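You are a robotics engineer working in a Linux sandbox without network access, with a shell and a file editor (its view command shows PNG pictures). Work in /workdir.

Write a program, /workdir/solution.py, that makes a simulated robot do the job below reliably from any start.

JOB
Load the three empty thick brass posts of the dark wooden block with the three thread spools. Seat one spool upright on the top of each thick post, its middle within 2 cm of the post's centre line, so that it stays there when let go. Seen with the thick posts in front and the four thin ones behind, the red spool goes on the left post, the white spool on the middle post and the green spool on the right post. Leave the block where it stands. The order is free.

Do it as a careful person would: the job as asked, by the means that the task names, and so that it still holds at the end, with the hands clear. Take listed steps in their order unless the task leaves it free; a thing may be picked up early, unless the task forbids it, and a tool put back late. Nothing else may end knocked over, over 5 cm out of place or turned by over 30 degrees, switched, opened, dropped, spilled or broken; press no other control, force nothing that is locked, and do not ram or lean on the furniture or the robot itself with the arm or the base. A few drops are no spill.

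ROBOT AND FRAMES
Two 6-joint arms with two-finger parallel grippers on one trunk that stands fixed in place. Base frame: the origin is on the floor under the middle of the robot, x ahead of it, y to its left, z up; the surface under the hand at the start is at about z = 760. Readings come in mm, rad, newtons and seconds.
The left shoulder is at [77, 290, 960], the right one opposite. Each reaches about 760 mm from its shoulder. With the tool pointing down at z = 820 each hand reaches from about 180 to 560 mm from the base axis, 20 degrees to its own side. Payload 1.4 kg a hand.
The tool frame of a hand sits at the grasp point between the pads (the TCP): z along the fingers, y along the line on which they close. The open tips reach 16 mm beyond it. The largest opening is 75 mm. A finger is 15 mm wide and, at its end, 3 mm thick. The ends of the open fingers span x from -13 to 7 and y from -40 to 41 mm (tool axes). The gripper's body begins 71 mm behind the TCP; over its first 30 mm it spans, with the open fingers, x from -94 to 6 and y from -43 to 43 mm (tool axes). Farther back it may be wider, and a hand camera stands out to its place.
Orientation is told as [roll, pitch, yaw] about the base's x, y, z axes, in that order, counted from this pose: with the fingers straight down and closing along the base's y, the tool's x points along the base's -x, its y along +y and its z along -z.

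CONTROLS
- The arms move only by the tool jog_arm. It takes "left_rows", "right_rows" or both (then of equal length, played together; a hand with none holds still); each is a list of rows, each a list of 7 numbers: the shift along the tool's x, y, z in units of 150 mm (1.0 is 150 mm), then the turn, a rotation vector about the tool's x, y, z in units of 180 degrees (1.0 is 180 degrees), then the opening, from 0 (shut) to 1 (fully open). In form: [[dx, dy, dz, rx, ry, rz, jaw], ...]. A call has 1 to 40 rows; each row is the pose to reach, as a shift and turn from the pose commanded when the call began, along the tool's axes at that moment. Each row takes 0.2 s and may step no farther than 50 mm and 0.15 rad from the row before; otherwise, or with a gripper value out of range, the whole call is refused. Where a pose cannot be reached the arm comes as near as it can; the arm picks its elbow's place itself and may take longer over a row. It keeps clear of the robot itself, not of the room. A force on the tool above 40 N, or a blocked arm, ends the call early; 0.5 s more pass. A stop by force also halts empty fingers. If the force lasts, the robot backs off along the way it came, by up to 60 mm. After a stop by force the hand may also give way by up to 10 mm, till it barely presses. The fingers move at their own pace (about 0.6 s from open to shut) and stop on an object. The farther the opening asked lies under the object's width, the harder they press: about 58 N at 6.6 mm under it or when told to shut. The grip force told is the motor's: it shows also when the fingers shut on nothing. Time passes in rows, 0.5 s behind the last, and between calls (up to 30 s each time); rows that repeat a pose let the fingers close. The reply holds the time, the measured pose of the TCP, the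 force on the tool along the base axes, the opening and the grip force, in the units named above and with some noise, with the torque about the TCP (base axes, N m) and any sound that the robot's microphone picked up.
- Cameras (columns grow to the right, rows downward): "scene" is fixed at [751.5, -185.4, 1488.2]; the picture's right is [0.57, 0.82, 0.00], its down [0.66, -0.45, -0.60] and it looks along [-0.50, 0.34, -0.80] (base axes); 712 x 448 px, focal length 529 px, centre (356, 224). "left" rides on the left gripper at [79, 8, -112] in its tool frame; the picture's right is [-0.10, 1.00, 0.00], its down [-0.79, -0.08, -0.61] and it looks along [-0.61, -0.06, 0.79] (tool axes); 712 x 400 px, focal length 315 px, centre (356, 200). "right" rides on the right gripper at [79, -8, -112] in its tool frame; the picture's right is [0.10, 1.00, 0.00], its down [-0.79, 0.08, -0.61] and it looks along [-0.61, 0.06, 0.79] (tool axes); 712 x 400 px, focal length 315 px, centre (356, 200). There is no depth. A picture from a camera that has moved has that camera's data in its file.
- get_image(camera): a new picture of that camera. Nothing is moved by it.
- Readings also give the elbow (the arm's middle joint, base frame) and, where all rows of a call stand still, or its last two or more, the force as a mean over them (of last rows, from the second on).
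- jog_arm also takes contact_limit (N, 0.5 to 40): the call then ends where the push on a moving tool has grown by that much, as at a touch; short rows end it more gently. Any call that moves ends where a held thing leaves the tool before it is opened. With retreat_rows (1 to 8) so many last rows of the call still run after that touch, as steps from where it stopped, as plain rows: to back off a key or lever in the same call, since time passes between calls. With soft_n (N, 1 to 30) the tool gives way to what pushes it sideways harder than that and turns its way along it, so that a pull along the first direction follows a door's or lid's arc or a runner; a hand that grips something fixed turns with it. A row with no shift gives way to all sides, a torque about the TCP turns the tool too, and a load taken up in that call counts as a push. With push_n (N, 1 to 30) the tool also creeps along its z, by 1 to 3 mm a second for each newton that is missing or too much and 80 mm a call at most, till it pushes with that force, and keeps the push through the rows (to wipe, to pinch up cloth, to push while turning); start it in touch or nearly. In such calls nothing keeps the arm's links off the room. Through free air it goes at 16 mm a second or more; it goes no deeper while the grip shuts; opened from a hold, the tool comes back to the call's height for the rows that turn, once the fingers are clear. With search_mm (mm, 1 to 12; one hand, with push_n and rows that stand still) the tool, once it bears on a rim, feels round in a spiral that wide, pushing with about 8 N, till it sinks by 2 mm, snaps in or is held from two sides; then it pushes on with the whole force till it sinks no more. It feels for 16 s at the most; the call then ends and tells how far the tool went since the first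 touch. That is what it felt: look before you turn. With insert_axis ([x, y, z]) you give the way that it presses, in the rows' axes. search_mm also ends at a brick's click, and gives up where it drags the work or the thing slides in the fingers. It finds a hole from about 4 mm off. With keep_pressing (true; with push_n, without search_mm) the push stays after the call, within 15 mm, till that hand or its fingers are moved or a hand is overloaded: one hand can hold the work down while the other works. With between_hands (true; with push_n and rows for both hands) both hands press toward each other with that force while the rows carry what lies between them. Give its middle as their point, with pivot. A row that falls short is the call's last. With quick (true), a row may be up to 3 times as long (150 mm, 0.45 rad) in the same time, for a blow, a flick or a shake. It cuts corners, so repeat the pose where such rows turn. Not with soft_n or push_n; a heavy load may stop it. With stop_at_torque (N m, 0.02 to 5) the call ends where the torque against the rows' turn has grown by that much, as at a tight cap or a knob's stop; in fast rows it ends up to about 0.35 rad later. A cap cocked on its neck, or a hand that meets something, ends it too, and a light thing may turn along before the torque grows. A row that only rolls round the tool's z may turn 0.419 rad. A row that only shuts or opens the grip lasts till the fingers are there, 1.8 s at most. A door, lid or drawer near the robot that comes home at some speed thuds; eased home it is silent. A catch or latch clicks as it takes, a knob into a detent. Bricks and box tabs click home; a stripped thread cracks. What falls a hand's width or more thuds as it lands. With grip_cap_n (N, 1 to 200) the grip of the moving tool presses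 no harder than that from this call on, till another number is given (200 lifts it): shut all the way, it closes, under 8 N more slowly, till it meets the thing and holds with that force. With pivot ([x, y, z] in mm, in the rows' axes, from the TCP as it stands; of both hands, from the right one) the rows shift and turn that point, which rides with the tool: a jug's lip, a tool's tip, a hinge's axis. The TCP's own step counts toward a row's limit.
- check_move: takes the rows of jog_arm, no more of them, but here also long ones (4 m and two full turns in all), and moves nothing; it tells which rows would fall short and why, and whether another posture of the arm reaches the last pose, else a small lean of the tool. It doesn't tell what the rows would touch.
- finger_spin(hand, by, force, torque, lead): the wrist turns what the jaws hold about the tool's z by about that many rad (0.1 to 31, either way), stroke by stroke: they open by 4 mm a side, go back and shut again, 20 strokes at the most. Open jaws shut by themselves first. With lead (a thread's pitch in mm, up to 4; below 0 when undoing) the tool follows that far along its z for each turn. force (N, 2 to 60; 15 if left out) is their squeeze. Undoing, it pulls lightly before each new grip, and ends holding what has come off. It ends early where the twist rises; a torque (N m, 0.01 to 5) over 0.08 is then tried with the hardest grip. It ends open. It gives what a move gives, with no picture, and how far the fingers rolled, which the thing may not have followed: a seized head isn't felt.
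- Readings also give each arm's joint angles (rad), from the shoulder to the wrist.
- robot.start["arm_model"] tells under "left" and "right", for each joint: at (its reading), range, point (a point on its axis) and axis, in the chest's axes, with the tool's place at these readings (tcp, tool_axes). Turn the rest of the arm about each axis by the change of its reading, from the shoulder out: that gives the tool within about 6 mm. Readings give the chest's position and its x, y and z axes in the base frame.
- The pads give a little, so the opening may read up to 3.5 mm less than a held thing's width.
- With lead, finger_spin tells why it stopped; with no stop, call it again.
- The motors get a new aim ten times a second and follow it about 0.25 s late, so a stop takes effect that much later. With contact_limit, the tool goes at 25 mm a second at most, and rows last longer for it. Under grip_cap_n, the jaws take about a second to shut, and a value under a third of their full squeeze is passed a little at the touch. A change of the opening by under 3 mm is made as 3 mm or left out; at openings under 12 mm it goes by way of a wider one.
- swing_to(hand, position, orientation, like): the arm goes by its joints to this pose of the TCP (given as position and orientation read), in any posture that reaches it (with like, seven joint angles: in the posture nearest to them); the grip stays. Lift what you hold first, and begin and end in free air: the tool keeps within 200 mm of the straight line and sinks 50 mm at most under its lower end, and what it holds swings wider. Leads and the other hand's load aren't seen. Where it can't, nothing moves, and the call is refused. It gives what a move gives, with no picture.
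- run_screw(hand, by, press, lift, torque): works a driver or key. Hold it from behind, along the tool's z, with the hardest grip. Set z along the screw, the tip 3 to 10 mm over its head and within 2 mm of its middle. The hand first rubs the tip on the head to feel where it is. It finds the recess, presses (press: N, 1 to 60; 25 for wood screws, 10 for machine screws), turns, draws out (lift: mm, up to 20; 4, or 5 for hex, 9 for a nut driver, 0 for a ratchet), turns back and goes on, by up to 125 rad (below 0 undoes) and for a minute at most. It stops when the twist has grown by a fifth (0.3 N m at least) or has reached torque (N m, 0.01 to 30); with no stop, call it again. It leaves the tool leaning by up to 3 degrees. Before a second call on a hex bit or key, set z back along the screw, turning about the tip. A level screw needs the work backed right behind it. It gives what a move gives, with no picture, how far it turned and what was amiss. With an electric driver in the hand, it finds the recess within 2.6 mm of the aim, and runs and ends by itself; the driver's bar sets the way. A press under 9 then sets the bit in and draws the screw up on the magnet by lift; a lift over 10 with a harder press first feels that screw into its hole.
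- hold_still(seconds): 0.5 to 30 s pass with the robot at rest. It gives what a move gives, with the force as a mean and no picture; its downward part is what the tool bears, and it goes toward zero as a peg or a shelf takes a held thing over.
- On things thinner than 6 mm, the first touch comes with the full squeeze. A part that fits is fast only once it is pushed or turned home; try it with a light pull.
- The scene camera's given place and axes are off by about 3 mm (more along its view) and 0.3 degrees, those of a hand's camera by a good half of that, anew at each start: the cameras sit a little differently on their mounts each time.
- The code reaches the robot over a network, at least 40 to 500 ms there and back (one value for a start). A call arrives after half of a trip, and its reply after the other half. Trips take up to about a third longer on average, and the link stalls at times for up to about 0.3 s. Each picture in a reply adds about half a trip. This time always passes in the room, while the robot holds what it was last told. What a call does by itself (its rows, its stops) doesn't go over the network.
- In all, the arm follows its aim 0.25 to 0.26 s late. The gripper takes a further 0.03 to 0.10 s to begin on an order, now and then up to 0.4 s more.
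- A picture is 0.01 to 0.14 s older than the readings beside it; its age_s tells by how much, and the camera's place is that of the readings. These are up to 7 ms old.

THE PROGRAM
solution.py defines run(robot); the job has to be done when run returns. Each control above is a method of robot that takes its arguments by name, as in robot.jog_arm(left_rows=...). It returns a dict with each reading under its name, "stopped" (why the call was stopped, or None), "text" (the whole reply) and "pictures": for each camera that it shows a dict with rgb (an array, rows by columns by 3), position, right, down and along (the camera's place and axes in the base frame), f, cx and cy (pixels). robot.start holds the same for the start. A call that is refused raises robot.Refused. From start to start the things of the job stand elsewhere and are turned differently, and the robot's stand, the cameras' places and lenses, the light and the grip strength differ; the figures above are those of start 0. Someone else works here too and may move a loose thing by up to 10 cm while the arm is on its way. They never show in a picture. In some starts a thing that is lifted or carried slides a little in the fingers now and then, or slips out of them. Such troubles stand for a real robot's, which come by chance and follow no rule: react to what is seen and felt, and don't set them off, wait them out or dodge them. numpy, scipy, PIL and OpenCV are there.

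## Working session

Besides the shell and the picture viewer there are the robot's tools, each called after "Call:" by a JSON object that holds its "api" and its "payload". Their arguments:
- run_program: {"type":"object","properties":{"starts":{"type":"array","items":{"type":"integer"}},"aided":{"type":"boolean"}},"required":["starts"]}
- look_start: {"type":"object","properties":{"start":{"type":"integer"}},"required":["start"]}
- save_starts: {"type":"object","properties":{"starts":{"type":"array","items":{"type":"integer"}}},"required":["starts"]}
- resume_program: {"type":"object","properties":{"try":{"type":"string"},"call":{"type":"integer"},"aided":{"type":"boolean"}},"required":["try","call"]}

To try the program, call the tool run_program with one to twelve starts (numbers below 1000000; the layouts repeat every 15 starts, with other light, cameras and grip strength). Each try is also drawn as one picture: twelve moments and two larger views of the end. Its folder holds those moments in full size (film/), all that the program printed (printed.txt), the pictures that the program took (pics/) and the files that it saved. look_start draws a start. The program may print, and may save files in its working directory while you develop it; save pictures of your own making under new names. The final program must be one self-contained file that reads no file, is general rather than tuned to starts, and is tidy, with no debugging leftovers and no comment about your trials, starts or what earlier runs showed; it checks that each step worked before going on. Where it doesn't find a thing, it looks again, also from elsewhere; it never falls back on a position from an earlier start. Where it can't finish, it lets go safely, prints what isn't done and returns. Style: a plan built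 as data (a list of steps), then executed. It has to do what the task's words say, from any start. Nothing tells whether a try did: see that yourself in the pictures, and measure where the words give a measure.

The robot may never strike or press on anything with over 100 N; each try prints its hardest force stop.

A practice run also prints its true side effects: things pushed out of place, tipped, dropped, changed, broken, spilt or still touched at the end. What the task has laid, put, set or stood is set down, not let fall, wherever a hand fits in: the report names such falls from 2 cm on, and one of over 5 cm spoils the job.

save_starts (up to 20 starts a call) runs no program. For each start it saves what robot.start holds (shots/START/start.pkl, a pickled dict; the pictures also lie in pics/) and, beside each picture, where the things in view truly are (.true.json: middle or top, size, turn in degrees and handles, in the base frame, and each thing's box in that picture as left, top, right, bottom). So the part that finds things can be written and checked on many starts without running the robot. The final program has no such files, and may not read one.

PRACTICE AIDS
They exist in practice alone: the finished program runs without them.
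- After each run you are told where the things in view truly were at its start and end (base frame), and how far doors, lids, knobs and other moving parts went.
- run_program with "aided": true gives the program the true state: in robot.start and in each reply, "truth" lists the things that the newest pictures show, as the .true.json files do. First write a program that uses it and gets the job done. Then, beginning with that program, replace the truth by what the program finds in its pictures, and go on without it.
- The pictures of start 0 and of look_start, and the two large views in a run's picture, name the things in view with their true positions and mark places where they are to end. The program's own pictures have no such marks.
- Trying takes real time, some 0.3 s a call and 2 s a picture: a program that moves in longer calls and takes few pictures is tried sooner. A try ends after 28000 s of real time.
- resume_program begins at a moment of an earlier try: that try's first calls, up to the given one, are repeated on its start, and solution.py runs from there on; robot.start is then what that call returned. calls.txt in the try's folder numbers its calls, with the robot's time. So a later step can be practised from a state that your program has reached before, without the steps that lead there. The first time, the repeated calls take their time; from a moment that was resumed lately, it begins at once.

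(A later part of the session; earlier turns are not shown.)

```bash
cd /workdir; wc -l dev/p1_vision.py dev/p2_arm.py dev/p3_job.py dev/dbg.py; cat dev/build.sh; cat dev/p1_vision.py
```

```text
  493 dev/p1_vision.py
  189 dev/p2_arm.py
  414 dev/p3_job.py
   76 dev/dbg.py
 1172 total
cd /workdir; cat dev/p1_vision.py dev/p2_arm.py dev/p3_job.py > dev/whole.py; cat dev/whole.py dev/dbg.py > solution.py; python3 -c "import solution"
"""Seat the three thread spools on the thick brass posts of the wooden block.

A spool is more than twice as wide as the post that it has to balance on, and the arms' readings
are off by more than that leaves room for. So the scene camera only tells roughly where things are.
Every grip and every set-down is then steered by the hand's own camera, by fitting the outlines of
the spool and of the block to its picture. Lengths are in mm, angles in rad, poses are 4x4 matrices.
"""
from collections import namedtuple

import cv2
import numpy as np
from scipy.spatial.transform import Rotation

TABLE_Z = 760.0
WORK_AREA = ((190.0, 720.0), (-420.0, 420.0))
MAP_CELL = 2.0

# The block's frame: origin under its middle, x from the thick posts to the thin ones, y to the left.
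BLOCK_HALF = np.array([25.5, 64.6, 0.0])
BLOCK_HEIGHT, BLOCK_FILLET = 13.3, 2.5
Tube = namedtuple("Tube", "x y radius bore top")
POST = {colour: Tube(-11.0, y, 6.2, 4.2, 36.1)
        for colour, y in (("red", 42.0), ("white", 0.0), ("green", -42.0))}
TUBES = list(POST.values()) + [Tube(14.0, y, 3.4, 1.4, 40.0) for y in (45.0, 15.0, -15.0, -45.0)]

# A spool's frame: origin in the middle of its foot, z along its axis. Both ends look alike.
SPOOL_HEIGHT, SPOOL_RADIUS, THREAD_RADIUS, HOLE_RADIUS = 43.0, 14.1, 12.6, 3.1
FLANGE_FACE, FLANGE_BACK, THREAD_START = 0.7, 4.3, 7.0
MIDDLE = np.array([0.0, 0.0, SPOOL_HEIGHT / 2])

UP = np.array([0.0, 0.0, 1.0])
DEG = np.pi / 180


# ---------------------------------------------------------------- geometry

def unit(v):
    return v / np.maximum(np.linalg.norm(v, axis=-1, keepdims=True), 1e-9)


def turn(vector):
    return cv2.Rodrigues(np.array(vector, float))[0]


def turn_vector(axes):
    return Rotation.from_matrix(axes).as_rotvec()


def frame(position=(0, 0, 0), axes=np.eye(3)):
    pose = np.eye(4)
    pose[:3, :3], pose[:3, 3] = axes, position
    return pose


def inverse(pose):
    return frame(-pose[:3, :3].T @ pose[:3, 3], pose[:3, :3].T)


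def apply(pose, points):
    return np.asarray(points, float) @ pose[:3, :3].T + pose[:3, 3]


def frame_along(position, z, x=(1.0, 0.0, 0.0)):
    """The frame with this z axis whose x axis is as near to the given one as it can be."""
    y = unit(np.cross(z, x))
    return frame(position, np.column_stack([np.cross(y, unit(z)), y, unit(z)]))


def angle_between(a, b):
    return float(np.arccos(np.clip(unit(a) @ unit(b), -1, 1)))


def difference(pose, other, point=(0, 0, 0)):
    """The turn, and the shift of the given point, that lead from other to pose."""
    return np.r_[turn_vector(pose[:3, :3] @ other[:3, :3].T), apply(pose, point) - apply(other, point)]


def displaced(pose, change, point=(0, 0, 0)):
    """The pose after a turn about the given point and a shift: the reverse of difference."""
    about, axes = apply(pose, point), turn(change[:3])
    return frame(about + change[3:] - axes @ about, axes) @ pose


# ---------------------------------------------------------------- outlines of the things
# An outline is an array with a row for each sample: its place, the edge's direction, the outward
# direction and the cue, which tells how red, green and blue change outwards (zero: in any way).

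ANY_CHANGE = (0.0, 0.0, 0.0)
BRIGHTER = (0.9, 0.9, 0.0)
REDDER = (1.2, 0.0, 0.0)
WHITER = (0.0, 0.3, 0.7)
LESS_WHITE = (0.0, -0.3, -0.7)
NEAR = 280.0    # from farther off, the fine edges run together


def rim(centre, radius, cue, count):
    a = (np.arange(count) + 0.5) * 2 * np.pi / count
    cos, sin, zero = np.cos(a), np.sin(a), np.zeros(count)
    out = np.column_stack([cos, sin, zero])
    return np.column_stack([centre + radius * out, -sin, cos, zero, out, np.tile(cue, (count, 1))])


def flanks(eye, start, end, radius, cue, count, faces=()):
    """A cylinder's silhouette; with faces, only where it rounds the corner between them."""
    start, end = np.array(start, float), np.array(end, float)
    along = unit(end - start)
    sight = eye - start - along * ((eye - start) @ along)
    sine = min(radius / max(np.linalg.norm(sight), 1e-6), 0.9)
    across = np.cross(along, unit(sight)) * np.sqrt(1 - sine ** 2)
    line = start + (np.arange(count)[:, None] + 0.5) / count * (end - start)
    rows = [np.hstack([line + radius * out, np.tile(np.r_[along, out, cue], (count, 1))])
            for out in (unit(sight) * sine + across, unit(sight) * sine - across)
            if all(out @ face > 0 for face in faces)]
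    return np.vstack(rows + [np.zeros((0, 12))])


class Block:
    pivot = np.array([0.0, 0.0, 25.0])
    solids = [(t.x, t.y, t.radius, BLOCK_HEIGHT, t.top) for t in TUBES]

    @staticmethod
    def edges(eye):
        rows, near = [], np.linalg.norm(eye) < NEAR
        for t in TUBES:
            top, count = (t.x, t.y, t.top), round(3.2 * t.radius)
            rows.append(flanks(eye, (t.x, t.y, BLOCK_HEIGHT + 3), top - UP, t.radius, ANY_CHANGE, 7 if near else 5))
            if near:
                rows += [rim(top, t.bore, BRIGHTER, count), rim(top, t.radius, ANY_CHANGE, count)]
            elif t in POST.values():
                rows.append(rim(top, t.bore - 0.6, BRIGHTER, count))
        half = BLOCK_HALF - BLOCK_FILLET
        for out in np.array([(1, 0, 0), (-1, 0, 0), (0, 1, 0), (0, -1, 0)], float):
            along = np.cross(UP, out) * (half - 2)
            for z, face in ((BLOCK_HEIGHT - BLOCK_FILLET, UP), (BLOCK_FILLET, -UP)):
                middle = out * half + z * UP
                if face[2] > 0 or unit(eye - middle) @ out > 0.3:   # seen at a slant, a side mirrors the table
                    rows.append(flanks(eye, middle - along, middle + along, BLOCK_FILLET, REDDER,
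                                       round(np.linalg.norm(along) / (2.5 if near else 1.8)), (out, face)))
        return np.vstack(rows)


class Spool:
    pivot = MIDDLE
    solids = [(0, 0, SPOOL_RADIUS, FLANGE_FACE, FLANGE_BACK),
              (0, 0, THREAD_RADIUS, FLANGE_BACK, SPOOL_HEIGHT - FLANGE_BACK),
              (0, 0, SPOOL_RADIUS, SPOOL_HEIGHT - FLANGE_BACK, SPOOL_HEIGHT - FLANGE_FACE)]

    def __init__(self, colour):
        self.colour = colour

    def edges(self, eye):
        def half_rim(z, radius, cue, near):
            ring = rim((0, 0, z), radius, cue, 48)
            facing = np.sum(unit((eye - ring[:, :3]) * (1, 1, 0)) * ring[:, 6:9], 1)
            return ring[facing > 0.1] if near else ring[facing < -0.1]

        white = self.colour == "white"
        low, high = FLANGE_FACE, SPOOL_HEIGHT - FLANGE_FACE
        rows = [flanks(eye, UP * (THREAD_START + 2), UP * (SPOOL_HEIGHT - THREAD_START - 2),
                       THREAD_RADIUS, LESS_WHITE if white else ANY_CHANGE, 14),
                half_rim(low, SPOOL_RADIUS, LESS_WHITE, eye[2] > low),
                half_rim(high, SPOOL_RADIUS, LESS_WHITE, eye[2] < high)]
        for end, inward in ((0.0, 1), (SPOOL_HEIGHT, -1)):
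            depth = (eye[2] - end) * inward
            if depth < -15:
                rows.append(rim((0, 0, end), HOLE_RADIUS, WHITER, 12))
            if not white and depth < -5:
                rows.append(half_rim(end + inward * FLANGE_BACK, SPOOL_RADIUS, LESS_WHITE, True))
            if not white and depth > 25:
                rows.append(half_rim(end + inward * THREAD_START, THREAD_RADIUS, WHITER, True))
        return np.vstack(rows)


BLOCK = Block()
SPOOL = {colour: Spool(colour) for colour in POST}


def hidden(eye, points, solids, slack):
    """Which points lie behind one of the upright cylinders, shrunk by slack."""
    ray = points - eye
    rise = np.where(np.abs(ray[:, 2]) < 1e-6, 1e-6, ray[:, 2])
    result = np.zeros(len(points), bool)
    for x, y, radius, bottom, top in solids:
        a, b = (bottom + slack - eye[2]) / rise, (top - slack - eye[2]) / rise
        first, last = np.maximum(np.minimum(a, b), 0), np.minimum(np.maximum(a, b), 1)
        axis = np.array([x, y]) - eye[:2]
        nearest = np.clip(ray[:, :2] @ axis / (np.sum(ray[:, :2] ** 2, 1) + 1e-9), first, last)
        miss = np.linalg.norm(ray[:, :2] * nearest[:, None] - axis, axis=1)
        result |= (first < last) & (miss < radius - slack)
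    return result


# ---------------------------------------------------------------- fitting outlines to pictures

Match = namedtuple("Match", "pose quality")


def spread(tilt, spin, across, height):
    """How far a pose may be from its guess: turns (degrees) and shifts, along the base's axes."""
    return np.array([tilt * DEG, tilt * DEG, spin * DEG, across, across, height])


class View:
    """A picture with its camera. `error` is how far from their true poses things may appear in it."""

    def __init__(self, picture, error):
        left, _, right = np.linalg.svd(np.array([picture[k] for k in ("right", "down", "along")], float))
        self.axes = left @ right
        self.eye = np.array(picture["position"], float)
        self.focal = picture["f"]
        self.centre = np.array([picture["cx"], picture["cy"]]) - 0.5
        self.rgb = cv2.GaussianBlur(np.asarray(picture["rgb"], np.float32), (0, 0), 0.6)
        self.soft = cv2.GaussianBlur(self.rgb, (0, 0), 1.0)
        self.size = np.array(self.rgb.shape[1::-1])
        self.blind = np.zeros(self.rgb.shape[:2], np.uint8)
        self.error = error

    def project(self, points):
        seen = (points - self.eye) @ self.axes.T
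        return seen[..., :2] / np.maximum(seen[..., 2:], 1.0) * self.focal + self.centre

    def mask(self, points):
        """Ignore the part of the picture that the convex body with these corners covers."""
        corners = np.clip(self.project(points), -5000, 5000).astype(np.int32)
        cv2.fillConvexPoly(self.blind, cv2.convexHull(corners), 1)

    def shows(self, pixels):
        inside = np.all((pixels >= 3) & (pixels < self.size - 4), axis=-1)
        index = np.clip(np.rint(pixels), 0, self.size - 1).astype(int)
        return inside & (self.blind[index[..., 1], index[..., 0]] == 0)

    def sample(self, pixels, soft=False):
        return cv2.remap(self.soft if soft else self.rgb, pixels.astype(np.float32), None,
                         cv2.INTER_LINEAR, borderMode=cv2.BORDER_REPLICATE)

    def unhidden(self, points, others):
        keep = self.shows(self.project(points))
        for shape, pose in others:
            back = inverse(pose)
            keep &= ~hidden(apply(back, self.eye), apply(back, points), shape.solids, -1.0)
        return keep

    def outline(self, shape, pose, others):
        """The visible samples of a shape's outline: places, pixels, outward normals and cues."""
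        eye = apply(inverse(pose), self.eye)
        edges = shape.edges(eye)
        edges = edges[~hidden(eye, edges[:, :3], shape.solids, 0.3)]
        edges = edges[self.unhidden(apply(pose, edges[:, :3]), others)]
        points = apply(pose, edges[:, :3])
        pixels = self.project(points)
        along, out = (self.project(points + 0.1 * edges[:, k:k + 3] @ pose[:3, :3].T) - pixels for k in (3, 6))
        normals = unit(along)[:, ::-1] * (1, -1)
        normals *= np.sign(np.sum(normals * out, 1))[:, None]
        return points, pixels, normals, edges[:, 9:]

    def nearest_edges(self, pixels, normals, cues, reach):
        """For each sample, how far along its normal the best edge lies, and how distinct that is."""
        steps = np.arange(-reach - 1.5, reach + 1.6, 0.5)
        profile = self.sample(pixels[:, None] + steps[:, None] * normals[:, None])
        strength = edge_strength(profile[:, 4:] - profile[:, :-4], cues)
        before, here, after, steps = strength[:, :-2], strength[:, 1:-1], strength[:, 2:], steps[3:-3]
        merit = ((here >= before) & (here > after)) * np.tanh(here / 50) * np.exp(-0.75 * (steps / reach) ** 2)
        best = np.arange(len(pixels)), np.argmax(merit, 1)
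        a, b, c = before[best], here[best], after[best]
        shift = steps[best[1]] + 0.25 * np.clip((c - a) / np.maximum(2 * b - a - c, 1e-6), -1, 1)
        return shift, (merit[best] > 0) * np.tanh(np.maximum(b - 4, 0) / 25)

    def fit(self, shape, start, guess, freedom, others=()):
        """Pull the outline onto the picture's edges. The quality is the share of it that meets one."""
        pose, stiffness = start, freedom ** -2.0
        for reach in (5, 4, 3, 2, 2, 2) if np.linalg.norm(start[:3, 3] - self.eye) < NEAR else (2.5, 2, 2, 2):
            points, pixels, normals, cues = self.outline(shape, pose, others)
            if len(points) < 30:
                return Match(pose, 0.0)
            shift, weight = self.nearest_edges(pixels, normals, cues, reach)
            slope = np.column_stack([10 * np.sum(normals * (self.project(points + 0.1 * axis) - pixels), 1)
                                     for axis in np.eye(3)])
            slope = np.hstack([np.cross(points - apply(pose, shape.pivot), slope), slope])
            pull, change = stiffness * difference(pose, guess, shape.pivot), np.zeros(6)
            for scale in (reach / 2, reach / 3, reach / 4):
                weighted = slope.T * weight / (1 + ((shift - slope @ change) / scale) ** 2) ** 2
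                change = np.linalg.solve(weighted @ slope + np.diag(stiffness), weighted @ shift - pull)
            pose = displaced(pose, change, shape.pivot)
        return Match(pose, float(np.mean(weight / (1 + ((shift - slope @ change) / 0.8) ** 2))))

    def slide(self, shape, pose, distance, others=(), count=2):
        """The best places for the outline when it is slid across the picture by up to distance."""
        points, pixels, normals, cues = (a[::2] for a in self.outline(shape, pose, others))
        if len(points) < 15:
            return []
        scale = (points.mean(0) - self.eye) @ self.axes[2] / self.focal
        stride = 1.5 if scale < 1 else 1.0
        steps = np.arange(-round(distance / scale / stride), round(distance / scale / stride) + 1) * stride
        grid = np.stack(np.meshgrid(steps, steps), -1).reshape(-1, 2)
        at, out = pixels[:, None] + grid, 1.5 * normals[:, None]
        strength = edge_strength(self.sample(at + out, True) - self.sample(at - out, True), cues)
        score = np.tanh(strength / 40).mean(0).reshape(len(steps), -1).astype(np.float32)
        peaks = np.flatnonzero(score == cv2.dilate(score, np.ones((5, 5))))
        return [Match(frame(grid[k] @ self.axes[:2] * scale) @ pose, score.flat[k])
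                for k in peaks[np.argsort(-score.flat[peaks])][:count]]

    def locate(self, shape, guess, freedom, distance, others=(), starts=None, fits=3):
        """The best match near the guess, searched for from the starts (or at three depths)."""
        if starts is None:
            sight = unit(apply(guess, shape.pivot) - self.eye)
            starts = [frame(sight * distance * k) @ guess for k in (0, -0.6, 0.6)]
        rough = [m for start in starts for m in self.slide(shape, start, distance, others)]
        rough = sorted(rough, key=lambda m: -m.quality)[:fits]
        return best_of(self.fit(shape, m.pose, guess, freedom, others) for m in rough)

    def from_above(self, height):
        """The level plane at this height over the work area, as maps: places, colours, validity."""
        x, y = np.meshgrid(*(np.arange(*limits, MAP_CELL) for limits in WORK_AREA), indexing="ij")
        places = np.dstack([x, y, np.full_like(x, TABLE_Z + height)])
        pixels = self.project(places)
        return places, self.sample(pixels), self.shows(pixels)


def edge_strength(step, cues):
    signed = np.einsum("nkc,nc->nk", step, cues.astype(np.float32))
    return np.where(cues.any(1)[:, None], signed, 0.7 * np.sqrt(np.einsum("nkc,nkc->nk", step, step)))


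def best_of(matches):
    return max(matches, key=lambda m: m.quality, default=Match(None, 0.0))


# ---------------------------------------------------------------- finding things on the table

SCENE_ERROR = spread(0.3, 0.5, 5, 0.5)
HAND_ERROR = spread(3, 3, 8, 7)

# The least quality of a match: in a search of the table, and close up where the thing is expected.
BLOCK_FOUND, BLOCK_NEAR = 0.52, 0.33
SPOOL_FOUND, SPOOL_NEAR, SPOOL_HELD, SPOOL_SURE = 0.5, 0.42, 0.3, 0.6


def strongest(score, count, apart):
    """The indices of the highest cells of a map that lie at least `apart` cells from each other."""
    score, cells = score.astype(np.float32), []
    for _ in range(count):
        cells.append(np.unravel_index(np.argmax(score), score.shape))
        cv2.circle(score, (int(cells[-1][1]), int(cells[-1][0])), apart, -np.inf, -1)
    return cells


def contrast(image, inner, outer):
    """A map's mean over the inner cells minus its mean over the outer ones, about every cell."""
    kernel = (inner / inner.sum() - outer / outer.sum()).astype(np.float32)
    return cv2.filter2D(image.astype(np.float32), -1, kernel, borderType=cv2.BORDER_REPLICATE)


def woodiness(rgb):
    """1 for the table's bare orange wood, 0 for what is grey, dark or of another colour."""
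    red, green, blue = np.moveaxis(rgb, -1, 0)
    return np.clip((red - blue - 50) / 60, 0, 1) * np.clip((green - blue + 2) / 12, 0, 1)


def find_block(view, last=None, seated=()):
    """The block's pose, or None. Unless it is still where it last was, the table is searched for dull
    oblongs, and the block is told from the others by its posts and by the spools that it carries."""
    def match_at(guess, freedom, distance, angles=(0,)):
        starts = [guess @ frame(axes=turn(UP * angle * DEG)) for angle in angles]
        load = [(SPOOL[colour], on_post(guess, colour)) for colour in seated]
        return view.locate(BLOCK, guess, freedom, distance, load, starts, 2)

    if last is not None:
        match = match_at(last, view.error, 5)
        LAST_Q['last'] = round(match.quality, 2)
        if match.quality > BLOCK_NEAR and np.all(np.abs(difference(match.pose, last)) < spread(2, 2, 3, 3)):
            return match.pose
    places, rgb, valid = view.from_above(BLOCK_HEIGHT)
    dull = np.where(valid, (1 - woodiness(rgb)) * np.clip((200 - rgb.min(-1)) / 60, 0, 1), 0.5)
    cells = np.stack(np.meshgrid(*[np.arange(-44, 45) * MAP_CELL] * 2, [0.0], indexing="ij"), -1)[:, :, 0]
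    yaws, scores = np.arange(0, 180, 7.5) * DEG, []
    for yaw in yaws:
        beyond = (np.abs(cells @ turn(UP * yaw)) - BLOCK_HALF)[..., :2].max(-1)
        scores.append(contrast(dull, beyond < 0, (beyond > 5) & (beyond < 18)))
    yaw_at = yaws[np.argmax(scores, 0)]
    guesses = [standing_at(places[cell]) @ frame(axes=turn(UP * (yaw_at[cell] + about)))
               for cell in strongest(np.max(scores, 0), 5, 25) for about in (0, np.pi)]
    freedom = np.maximum(view.error, spread(0, 10, 15, 0))
    matches = [match_at(guess, freedom, 16, (-8, -4, 0, 4, 8)) for guess in guesses]
    matches = [Match(pose, quality + 0.12 * sum(is_seated(view, pose, colour) for colour in seated))
               for pose, quality in matches if quality > BLOCK_NEAR]
    LAST_Q['block'] = sorted(round(m.quality, 2) for m in matches)[::-1][:4]
    best = best_of(matches)
    return best.pose if best.quality > BLOCK_FOUND else None


def spool_colour(view, pose, others=()):
    """The colour of the thread of a spool at this pose, or None if that doesn't look like a spool."""
    eye = apply(inverse(pose), view.eye)

    def colours(heights, radius):
        rings = np.vstack([rim(UP * z, radius, ANY_CHANGE, 32) for z in heights])
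        facing = np.sum(unit((eye - rings[:, :3]) * (1, 1, 0)) * rings[:, 6:9], 1) > 0.6
        points = rings[(facing | (radius < THREAD_RADIUS)) & ~hidden(eye, rings[:, :3], Spool.solids, 0.1), :3]
        points = apply(pose, points)
        points = points[view.unhidden(points, others)]
        return view.sample(view.project(points)[None])[0] if len(points) > 5 else None

    thread = colours(np.linspace(THREAD_START + 3, SPOOL_HEIGHT - THREAD_START - 5, 6), THREAD_RADIUS)
    flange = colours((0.0, SPOOL_HEIGHT), 8.5)
    if flange is None:
        flange = colours((2.5, SPOOL_HEIGHT - 2.5), SPOOL_RADIUS)
    if thread is None or flange is None:
        return None
    white = np.median(flange, 0)
    if white.min() < 0.55 * white.max() or white.max() < 100:
        return None
    red, green, blue = (thread / white).T
    LAST_Q['rgb'] = np.round(np.median(thread / white, 0).astype(float), 2).tolist()
    votes = {"red": (red > 2.4 * green) & (red > 0.15) & (blue > 0.5 * green),
             "green": (green > 0.7 * red) & (green > 1.45 * blue) & (red < 0.6),
             "white": (green > 0.55 * red) & (green < 1.45 * blue) & (blue > 0.2) & (red > 0.85 * green)}
    return next((colour for colour, vote in votes.items() if vote.mean() > 0.65), None)


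def on_post(block, colour):
    post = POST[colour]
    return block @ frame((post.x, post.y, post.top))


def is_seated(view, block, colour, expected=False, others=()):
    """Whether a spool shows upright on this colour's post; unless it is expected there, in that colour."""
    post = on_post(block, colour)
    match = view.locate(SPOOL[colour], post, spread(2, 2, 3, 2), 7, others)
    LAST_Q['seated ' + colour] = round(match.quality, 2)
    return (match.quality > SPOOL_NEAR and np.all(np.abs(difference(match.pose, post)) < spread(10, 180, 10, 8))
            and (expected or spool_colour(view, match.pose, others) == colour))


def is_gone(view, spool):
    """Whether the bare table shows where the top of a standing spool should be."""
    pixels = view.project(apply(spool, rim(UP * SPOOL_HEIGHT, 7.0, ANY_CHANGE, 12)[:, :3]))
    return view.shows(pixels).all() and woodiness(view.sample(pixels[None])).mean() > 0.6


def distance_to(shape, pose, points):
    local, gaps = apply(inverse(pose), points), []
    for x, y, radius, bottom, top in shape.solids:
        beside = np.hypot(local[:, 0] - x, local[:, 1] - y) - radius
        beyond = np.maximum(bottom - local[:, 2], local[:, 2] - top)
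        gaps.append(np.hypot(np.maximum(beside, 0), np.maximum(beyond, 0)))
    if shape is BLOCK:
        gaps.append(np.linalg.norm(np.maximum(np.abs(local) - BLOCK_HALF - UP * BLOCK_HEIGHT, 0), axis=1))
    return np.min(gaps)


def standing_at(place):
    return frame((place[0], place[1], TABLE_Z))


def lying_at(place, heading):
    axis = np.array([np.cos(heading), np.sin(heading), 0.0])
    middle = np.array([place[0], place[1], TABLE_Z + SPOOL_RADIUS])
    return frame_along(middle - axis * MIDDLE[2], axis, UP)


def find_spools(view, colours, others=()):
    """The poses of the spools of these colours that show on the table, standing or lying."""
    radius = np.hypot(*np.meshgrid(*[np.arange(-20, 21) * MAP_CELL] * 2))
    freedom = np.maximum(view.error, spread(0, 15, 10, 0))
    best = {colour: Match(None, SPOOL_FOUND) for colour in colours}

    def consider(starts):
        for colour in colours:
            shape = SPOOL[colour]
            slid = [(match, start) for start in starts for match in view.slide(shape, start, 12, others, 1)]
            for match, start in sorted(slid, key=lambda pair: -pair[0].quality)[:2]:
                if match.quality > 0.25 and spool_colour(view, match.pose, others) == colour:
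                    sight = apply(match.pose, MIDDLE) - view.eye
                    guess = frame(sight * (start[2, 3] - match.pose[2, 3]) / sight[2]) @ match.pose
                    match = view.fit(shape, guess, guess, freedom, others)
                    middle = apply(match.pose, [MIDDLE])
                    if (spool_colour(view, match.pose, others) == colour and
                            all(distance_to(*other, middle) > 8 for other in others)):
                        best[colour] = best_of([best[colour], match])

    places, rgb, valid = view.from_above(SPOOL_HEIGHT)
    rings = contrast(rgb.min(-1) * valid, (radius > 5) & (radius < 13), (radius > 17) & (radius < 24))
    for cell in strongest(rings, 30, 9):
        consider([standing_at(places[cell])])
    if any(match.quality < 0.75 for match in best.values()):
        places, rgb, valid = view.from_above(SPOOL_RADIUS)
        blobs = contrast((1 - woodiness(rgb)) * valid, radius < 18, (radius > 28) & (radius < 38))
        for cell in strongest(blobs, 24, 12):
            consider([lying_at(places[cell], k * 15 * DEG) for k in range(12)])
    LAST_Q.update({c: round(m.quality, 2) for c, m in best.items()})
    return {colour: match.pose for colour, match in best.items() if match.pose is not None}

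LAST_Q = {}
```

```bash
cd /workdir; cat dev/p2_arm.py; cat dev/dbg.py
```

```text
# ---------------------------------------------------------------- the arms

TOOL_DOWN = np.diag([-1.0, 1.0, -1.0])
WIDEST = 75.0
SHOULDER = 1
SLACK = np.array([4.5, 13.0, 8.0, 5.0, 6.0, 6.0]) * 1e-3   # how far each joint trails its aim
REVERSAL_COST = np.array([1.5, 2.0, 1.0, 0.6, 0.6, 0.2]) ** 2  # scatter (mm^2) from turning it back

# A finger in the tool's frame, with y counted outwards from its pad.
FINGER = np.array([(x, y, z) for z, back, front, thick in
                   ((16, -8, 5, 3), (8, -12, 7, 4), (0, -14, 8, 5), (-10, -21, 9, 8),
                    (-20, -28, 10, 11), (-38, -45, 11, 20), (-62, -60, 12, 27))
                   for x in (back, (back + front) / 2, front) for y in (0, thick)], float)
HOUSING = np.array([(x, y, -62) for x in (-94, -45) for y in (-65, 0, 65)] +
                   [(85 + x, y, -120 + z) for x in (-22, 22) for y in (-28, 0, 28) for z in (-22, 22)], float)


class Setback(Exception):
    """A step didn't work out. The hands are cleared, and the plan is made anew."""


def hand_axes(heading, tilt):
    """Fingers that close level and lean forwards from straight down, towards the heading."""
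    return turn(UP * heading) @ turn((0, -tilt, 0)) @ TOOL_DOWN


def fingers(opening):
    return [(FINGER + (0, opening / 2, 0)) * (1, side, 1) for side in (1, -1)]


def between(start, end, pace):
    """Poses along the straight way from start to end, at most pace mm and 0.1 rad apart."""
    change = difference(end, start)
    count = int(max(1, np.ceil(np.linalg.norm(change[3:]) / pace), np.ceil(np.linalg.norm(change[:3]) / 0.1)))
    return [displaced(start, change * k / count) for k in range(1, count + 1)]


class Arm:
    def __init__(self, robot, side):
        self.robot, self.side, self.sign = robot, side, 1 if side == "left" else -1
        model = robot.start["arm_model"][side]
        chest = frame(robot.start["chest position"], np.array(robot.start["chest axes"]).T)
        live = [i for i, axis in enumerate(model["axis"]) if any(axis)]
        self.points = apply(chest, np.array(model["point"])[live])
        self.axes = unit(np.array(model["axis"])[live] @ chest[:3, :3].T)
        self.rest = np.array(model["at"])[live]
        self.limits = np.array(model["range"])[live]
        self.tool = chest @ frame_along(model["tcp"], np.array(model["tool_axes"][2]), model["tool_axes"][0])
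        self.read(robot.start)
        self.aim = self.pose            # the pose last commanded
        self.opening = self.width       # the opening last commanded
        self.error = np.zeros(6)        # how things near the hand appear turned and shifted to its camera

    def read(self, reply):
        axes = Rotation.from_euler("xyz", reply[self.side + "_orientation"]).as_matrix() @ TOOL_DOWN
        self.pose = frame(reply[self.side + "_position"], axes)
        self.width = reply[self.side + "_grip_width"]

    def bearing(self, place):
        """The heading from the arm's base to a place."""
        x, y = (place - self.points[0])[:2]
        return np.arctan2(y, x)

    def forward(self, joints, point=(0, 0, 0)):
        """The tool's pose at these joint angles, and how each joint turns it and shifts the point."""
        chain, axes, points = np.eye(4), [], []
        for on_axis, axis, angle in zip(self.points, self.axes, joints - self.rest):
            axes.append(chain[:3, :3] @ axis)
            points.append(apply(chain, on_axis))
            rotation = turn(axis * angle)
            chain = chain @ frame(on_axis - rotation @ on_axis, rotation)
        pose = chain @ self.tool
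        return pose, np.hstack([axes, np.cross(axes, apply(pose, point) - points)]).T

    def solve(self, pose):
        """The joint angles for a pose, elbow up, or None if it is out of reach."""
        joints = np.array([-self.sign * self.bearing(pose[:3, 3]), 0.6, 1.6, 0.5, 1.57, 0.0])
        weights = np.array([200, 200, 200, 1, 1, 1.0])
        for _ in range(25):
            now, slope = self.forward(joints)
            miss, slope = difference(pose, now) * weights, slope * weights[:, None]
            if np.linalg.norm(miss) < 0.02:
                return joints
            step = np.linalg.solve(slope.T @ slope + 20 * np.eye(6), slope.T @ miss)
            joints = np.clip(joints + step / max(1, np.abs(step).max() / 0.6), *self.limits.T)
        return None

    def room(self, pose):
        """How far the joints stay from their limits, and the elbow from straight; below 0: too near."""
        joints = self.solve(pose)
        if joints is None:
            return -1.0
        return min(np.min(joints - self.limits[:, 0]) - 0.08, np.min(self.limits[:, 1] - joints) - 0.08,
                   joints[2] - 0.4)

    def lead(self):
        """The joint angles, and how far each joint's aim lies beyond its angle."""
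        joints, aimed = self.solve(self.pose), self.solve(self.aim)
        if joints is None or aimed is None:
            raise Setback(f"the {self.side} arm is at the end of its reach")
        return joints, aimed - joints

    def play(self, poses):
        """Command the poses one after the other. Any stop ends the move with a Setback."""
        for first in range(0, len(poses), 40):
            steps = [inverse(self.aim) @ pose for pose in poses[first:first + 40]]
            rows = [np.r_[s[:3, 3] / 150, turn_vector(s[:3, :3]) / np.pi, min(self.opening / WIDEST, 1)].tolist()
                    for s in steps]
            reply = self.robot.jog_arm(**{self.side + "_rows": rows})
            self.read(reply)
            self.aim = self.aim @ steps[-1]
            behind = difference(self.aim, self.pose)
            if reply["stopped"] or np.linalg.norm(behind[3:]) > 25 or np.linalg.norm(behind[:3]) > 4 * DEG:
                self.aim = self.pose
                raise Setback(f"the {self.side} arm stopped: {reply['stopped'] or 'it fell short'}")
        joints, lead = self.lead()
        if np.any(np.abs(lead) > 1.5 * SLACK):
            self.aim = self.forward(joints + np.clip(lead, -1.5 * SLACK, 1.5 * SLACK))[0]

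    def move(self, *waypoints, pace=30.0):
        """Go through the waypoints, aiming past the last by as much as the joints will trail."""
        path = [self.aim, *waypoints]
        before, after = self.solve(path[-2]), self.solve(path[-1])
        if before is not None and after is not None:
            path[-1] = self.forward(after + 0.7 * np.clip(after - before, -SLACK, SLACK))[0]
        self.play([pose for a, b in zip(path, path[1:]) for pose in between(a, b, pace)])

    def step_joints(self, step):
        """Turn some joints by a little, taking up their slack first, and leave the others' aims alone."""
        joints, lead = self.lead()
        push = np.sign(step) * np.maximum(np.sign(step) * lead, 0.85 * SLACK)
        self.play(between(self.aim, self.forward(joints + np.where(step == 0, lead, step + push))[0], 6.0))

    def creep(self, target, tolerance, point=(0, 0, 0)):
        """Close in on a nearby pose by the readings, with the joints that do so most surely."""
        weights = tolerance[3] / tolerance
        for _ in range(4):
            miss = difference(target, self.pose, point)
            if np.all(np.abs(miss) < tolerance):
                return
            joints, lead = self.lead()
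            miss, slope = miss * weights, self.forward(joints, point)[1] * weights[:, None]
            options = []
            for pattern in range(1, 64):
                used = (pattern >> np.arange(6)) & 1
                step = np.linalg.solve((slope * used).T @ (slope * used) + 100 * np.eye(6), (slope * used).T @ miss)
                scatter = np.where(step * lead > 0, 0.02, 0.3 * REVERSAL_COST) @ used
                options.append((np.sum((slope @ step - miss) ** 2) + scatter, step))
            self.step_joints(min(options, key=lambda option: option[0])[1])

    def shoulder_step(self, rise):
        """The step of the shoulder alone that raises the tool by this much."""
        step = np.eye(6)[SHOULDER]
        return step * rise / (self.forward(self.lead()[0])[1] @ step)[5]

    def above(self, pose, height):
        """The pose from which the tool sinks by this height into the given one."""
        return displaced(pose, self.forward(self.lead()[0])[1] @ self.shoulder_step(height))

    def sink(self, depth):
        """Lower the tool with the shoulder alone, so that it doesn't skid when it meets something."""
        self.step_joints(self.shoulder_step(-depth))

    def touch_down(self, depth):
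        """Sink by this depth, then step by step until the tool no longer follows."""
        self.sink(depth)
        for _ in range(10):
            height = self.pose[2, 3]
            self.sink(3.5)
            if height - self.pose[2, 3] < 1.2:
                return
        raise Setback(f"the {self.side} hand meets no table")

    def grip(self, opening):
        self.opening = opening
        self.play([self.aim] * 5)

    def look(self):
        view = View(self.robot.get_image(camera=self.side)["pictures"][self.side], HAND_ERROR)
        for finger in fingers(self.width):
            view.mask(apply(self.pose, finger))
        view.blind = cv2.dilate(view.blind, np.ones((7, 7), np.uint8))
        return view

    def apparent(self, pose):
        """Where a thing near the hand is expected to appear to its camera."""
        return displaced(pose, self.error)


import pickle, time as _time, traceback as _tb
np.set_printoptions(precision=1, suppress=True, linewidth=200)
_LOG, _TXT = [], []
_run = run
class _Spy:
    def __init__(s, r): s._r = r; s.start = r.start; s.Refused = r.Refused; s.truth = None; s.n = 0; s.t = 0; s.pic = None; s.armed = False
    def jog_arm(s, **k):
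        key = next(iter(k)); rows = k[key]
        if s.armed and rows[0][6] == 0 and len(rows) >= 4:
            s.armed = False; at = _RNG.integers(0, len(rows))
            for r in rows[at:at + 4]: r[6] = 0.5
            s._r.jog_arm(**k); s.n += 1; _TXT.append(f'{s.n} SABOTAGE row {at} of {len(rows)}')
            k = {key: [[0, 0, 0, 0, 0, 0, 0]] * 4}
        rep = s._r.jog_arm(**k); s.n += 1; s.t = rep['time']
        if rep['stopped']: _TXT.append(f"{s.n:3d} STOP {rep['stopped']}")
        snd = [l for l in rep['text'].splitlines() if 'sound' in l.lower() or 'heard' in l.lower()]
        if snd: _TXT.append(f"{s.n:3d} {snd}")
        return rep
    def get_image(s, **k):
        rep = s._r.get_image(**k); s.n += 1; s.truth = rep.get('truth'); s.pic = rep['pictures'][k['camera']]
        return rep
    def __getattr__(s, k): s.n += 1; return getattr(s._r, k)
def _note(self, tag, **k):
    r = self.robot; o = f'{r.n:3d} t{r.t:5.1f} {tag}'
    m = k.get('match')
    if m: o += f" q{m.quality:.2f}"
    if tag == 'pick' and m.pose is not None:
        sp = spun(m.pose, k['true'][:3, 0]); c = spool_colour(k['view'], m.pose)
        o += f" {k['colour']}={c} {LAST_Q.get('rgb')} {k['arm'].side} miss {apply(inverse(sp), k['arm'].pose[:3, 3]) - k['hold'][:3, 3]} err {difference(sp, k['true'])[3:]}"
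    if tag == 'hold' and m.pose is not None:
        h = HOLD @ inverse(self.holder.pose) @ m.pose
        o += f" w{self.holder.width} mid {apply(h, MIDDLE) - MIDDLE} lean {np.degrees(h[:2, 2])}"
    if tag in ('survey', 'after'):
        o += " " + ' '.join(f"{a.replace('seated ', 's')[:2]}{b[:2] if a == 'block' else b}" for a, b in LAST_Q.items() if a != 'rgb') + f" {[c[0] for c in self.seated]} " + ' '.join(f"{c}{apply(p, MIDDLE).round()}{'' if stands(p) else 'L'}" for c, p in self.spools.items() if c not in self.seated)
        if self.block is not None: o += f" block {self.block[:3, 3]}"
        LAST_Q.clear()
    if 'spool' in k: o += f" {k.get('gap')} foot {k['spool'][:3, 3]} lean {np.degrees(k['spool'][:2, 2])}"
    if 'text' in k: o += ' ' + k['text']
    if r.truth and tag in ('seat', 'after'):
        b = [t for t in r.truth if 'stand' in t['name']]
        if b:
            B = frame(np.array(b[0]['centre']) - [0, 0, 20], turn(UP * (b[0]['yaw'] + 90) * DEG))
            for t in r.truth:
                if t['name'] == 'thread spool' and t['centre'][2] > 800:
                    p = apply(inverse(B), t['centre']); y = min((42, 0, -42), key=lambda y: abs(y - p[1]))
                    if y == POST[self.held_colour].y: o += f" TRUE{p - [-11.45, y - 0.3, 57.6]}t{t['tilt']}"
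    _TXT.append(o)
    _LOG.append(dict(tag=tag, n=r.n, pic={a: b for a, b in r.pic.items() if a != 'rgb'} if r.pic else None, truth=r.truth,
                     pose=m.pose if m else None, q=m.quality if m else None, colour=k.get('colour') or self.held_colour, stage=k.get('gap'),
                     others=[(getattr(s, 'colour', 'block'), p) for s, p in k.get('others', [])],
                     arms={a.side: (a.pose, a.width) for a in self.arms}, spool=k.get('spool'), block=self.block, spools=dict(self.spools)))
Job.note = _note
_play = Arm.play
def _lplay(s, poses):
    a0, j0 = s.solve(s.aim), s.solve(s.pose)
    try: _play(s, poses)
    finally: _LOG.append(dict(tag='play', n=s.robot.n, side=s.side, a0=a0, j0=j0, a1=s.solve(poses[-1]), j1=s.solve(s.pose), rows=len(poses), width=s.width))
Arm.play = _lplay
_RNG = np.random.default_rng()
SABOTAGE = []
_seat = Job.seat
def _sseat(self, colour):
    if colour in SABOTAGE: SABOTAGE.remove(colour); self.robot.armed = True
    _seat(self, colour)
Job.seat = _sseat
_print = print
def print(*a):
    _TXT.append('>>> ' + ' '.join(map(str, a))); _print(*a)
def run(robot):
    t = _time.process_time()
    try: _run(_Spy(robot))
    finally:
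        pickle.dump(_LOG, open('log.pkl', 'wb')); _TXT.append(f'cpu {_time.process_time() - t:.1f}')
        open('notes.txt', 'w').write('\n'.join(_TXT) + '\n')
```

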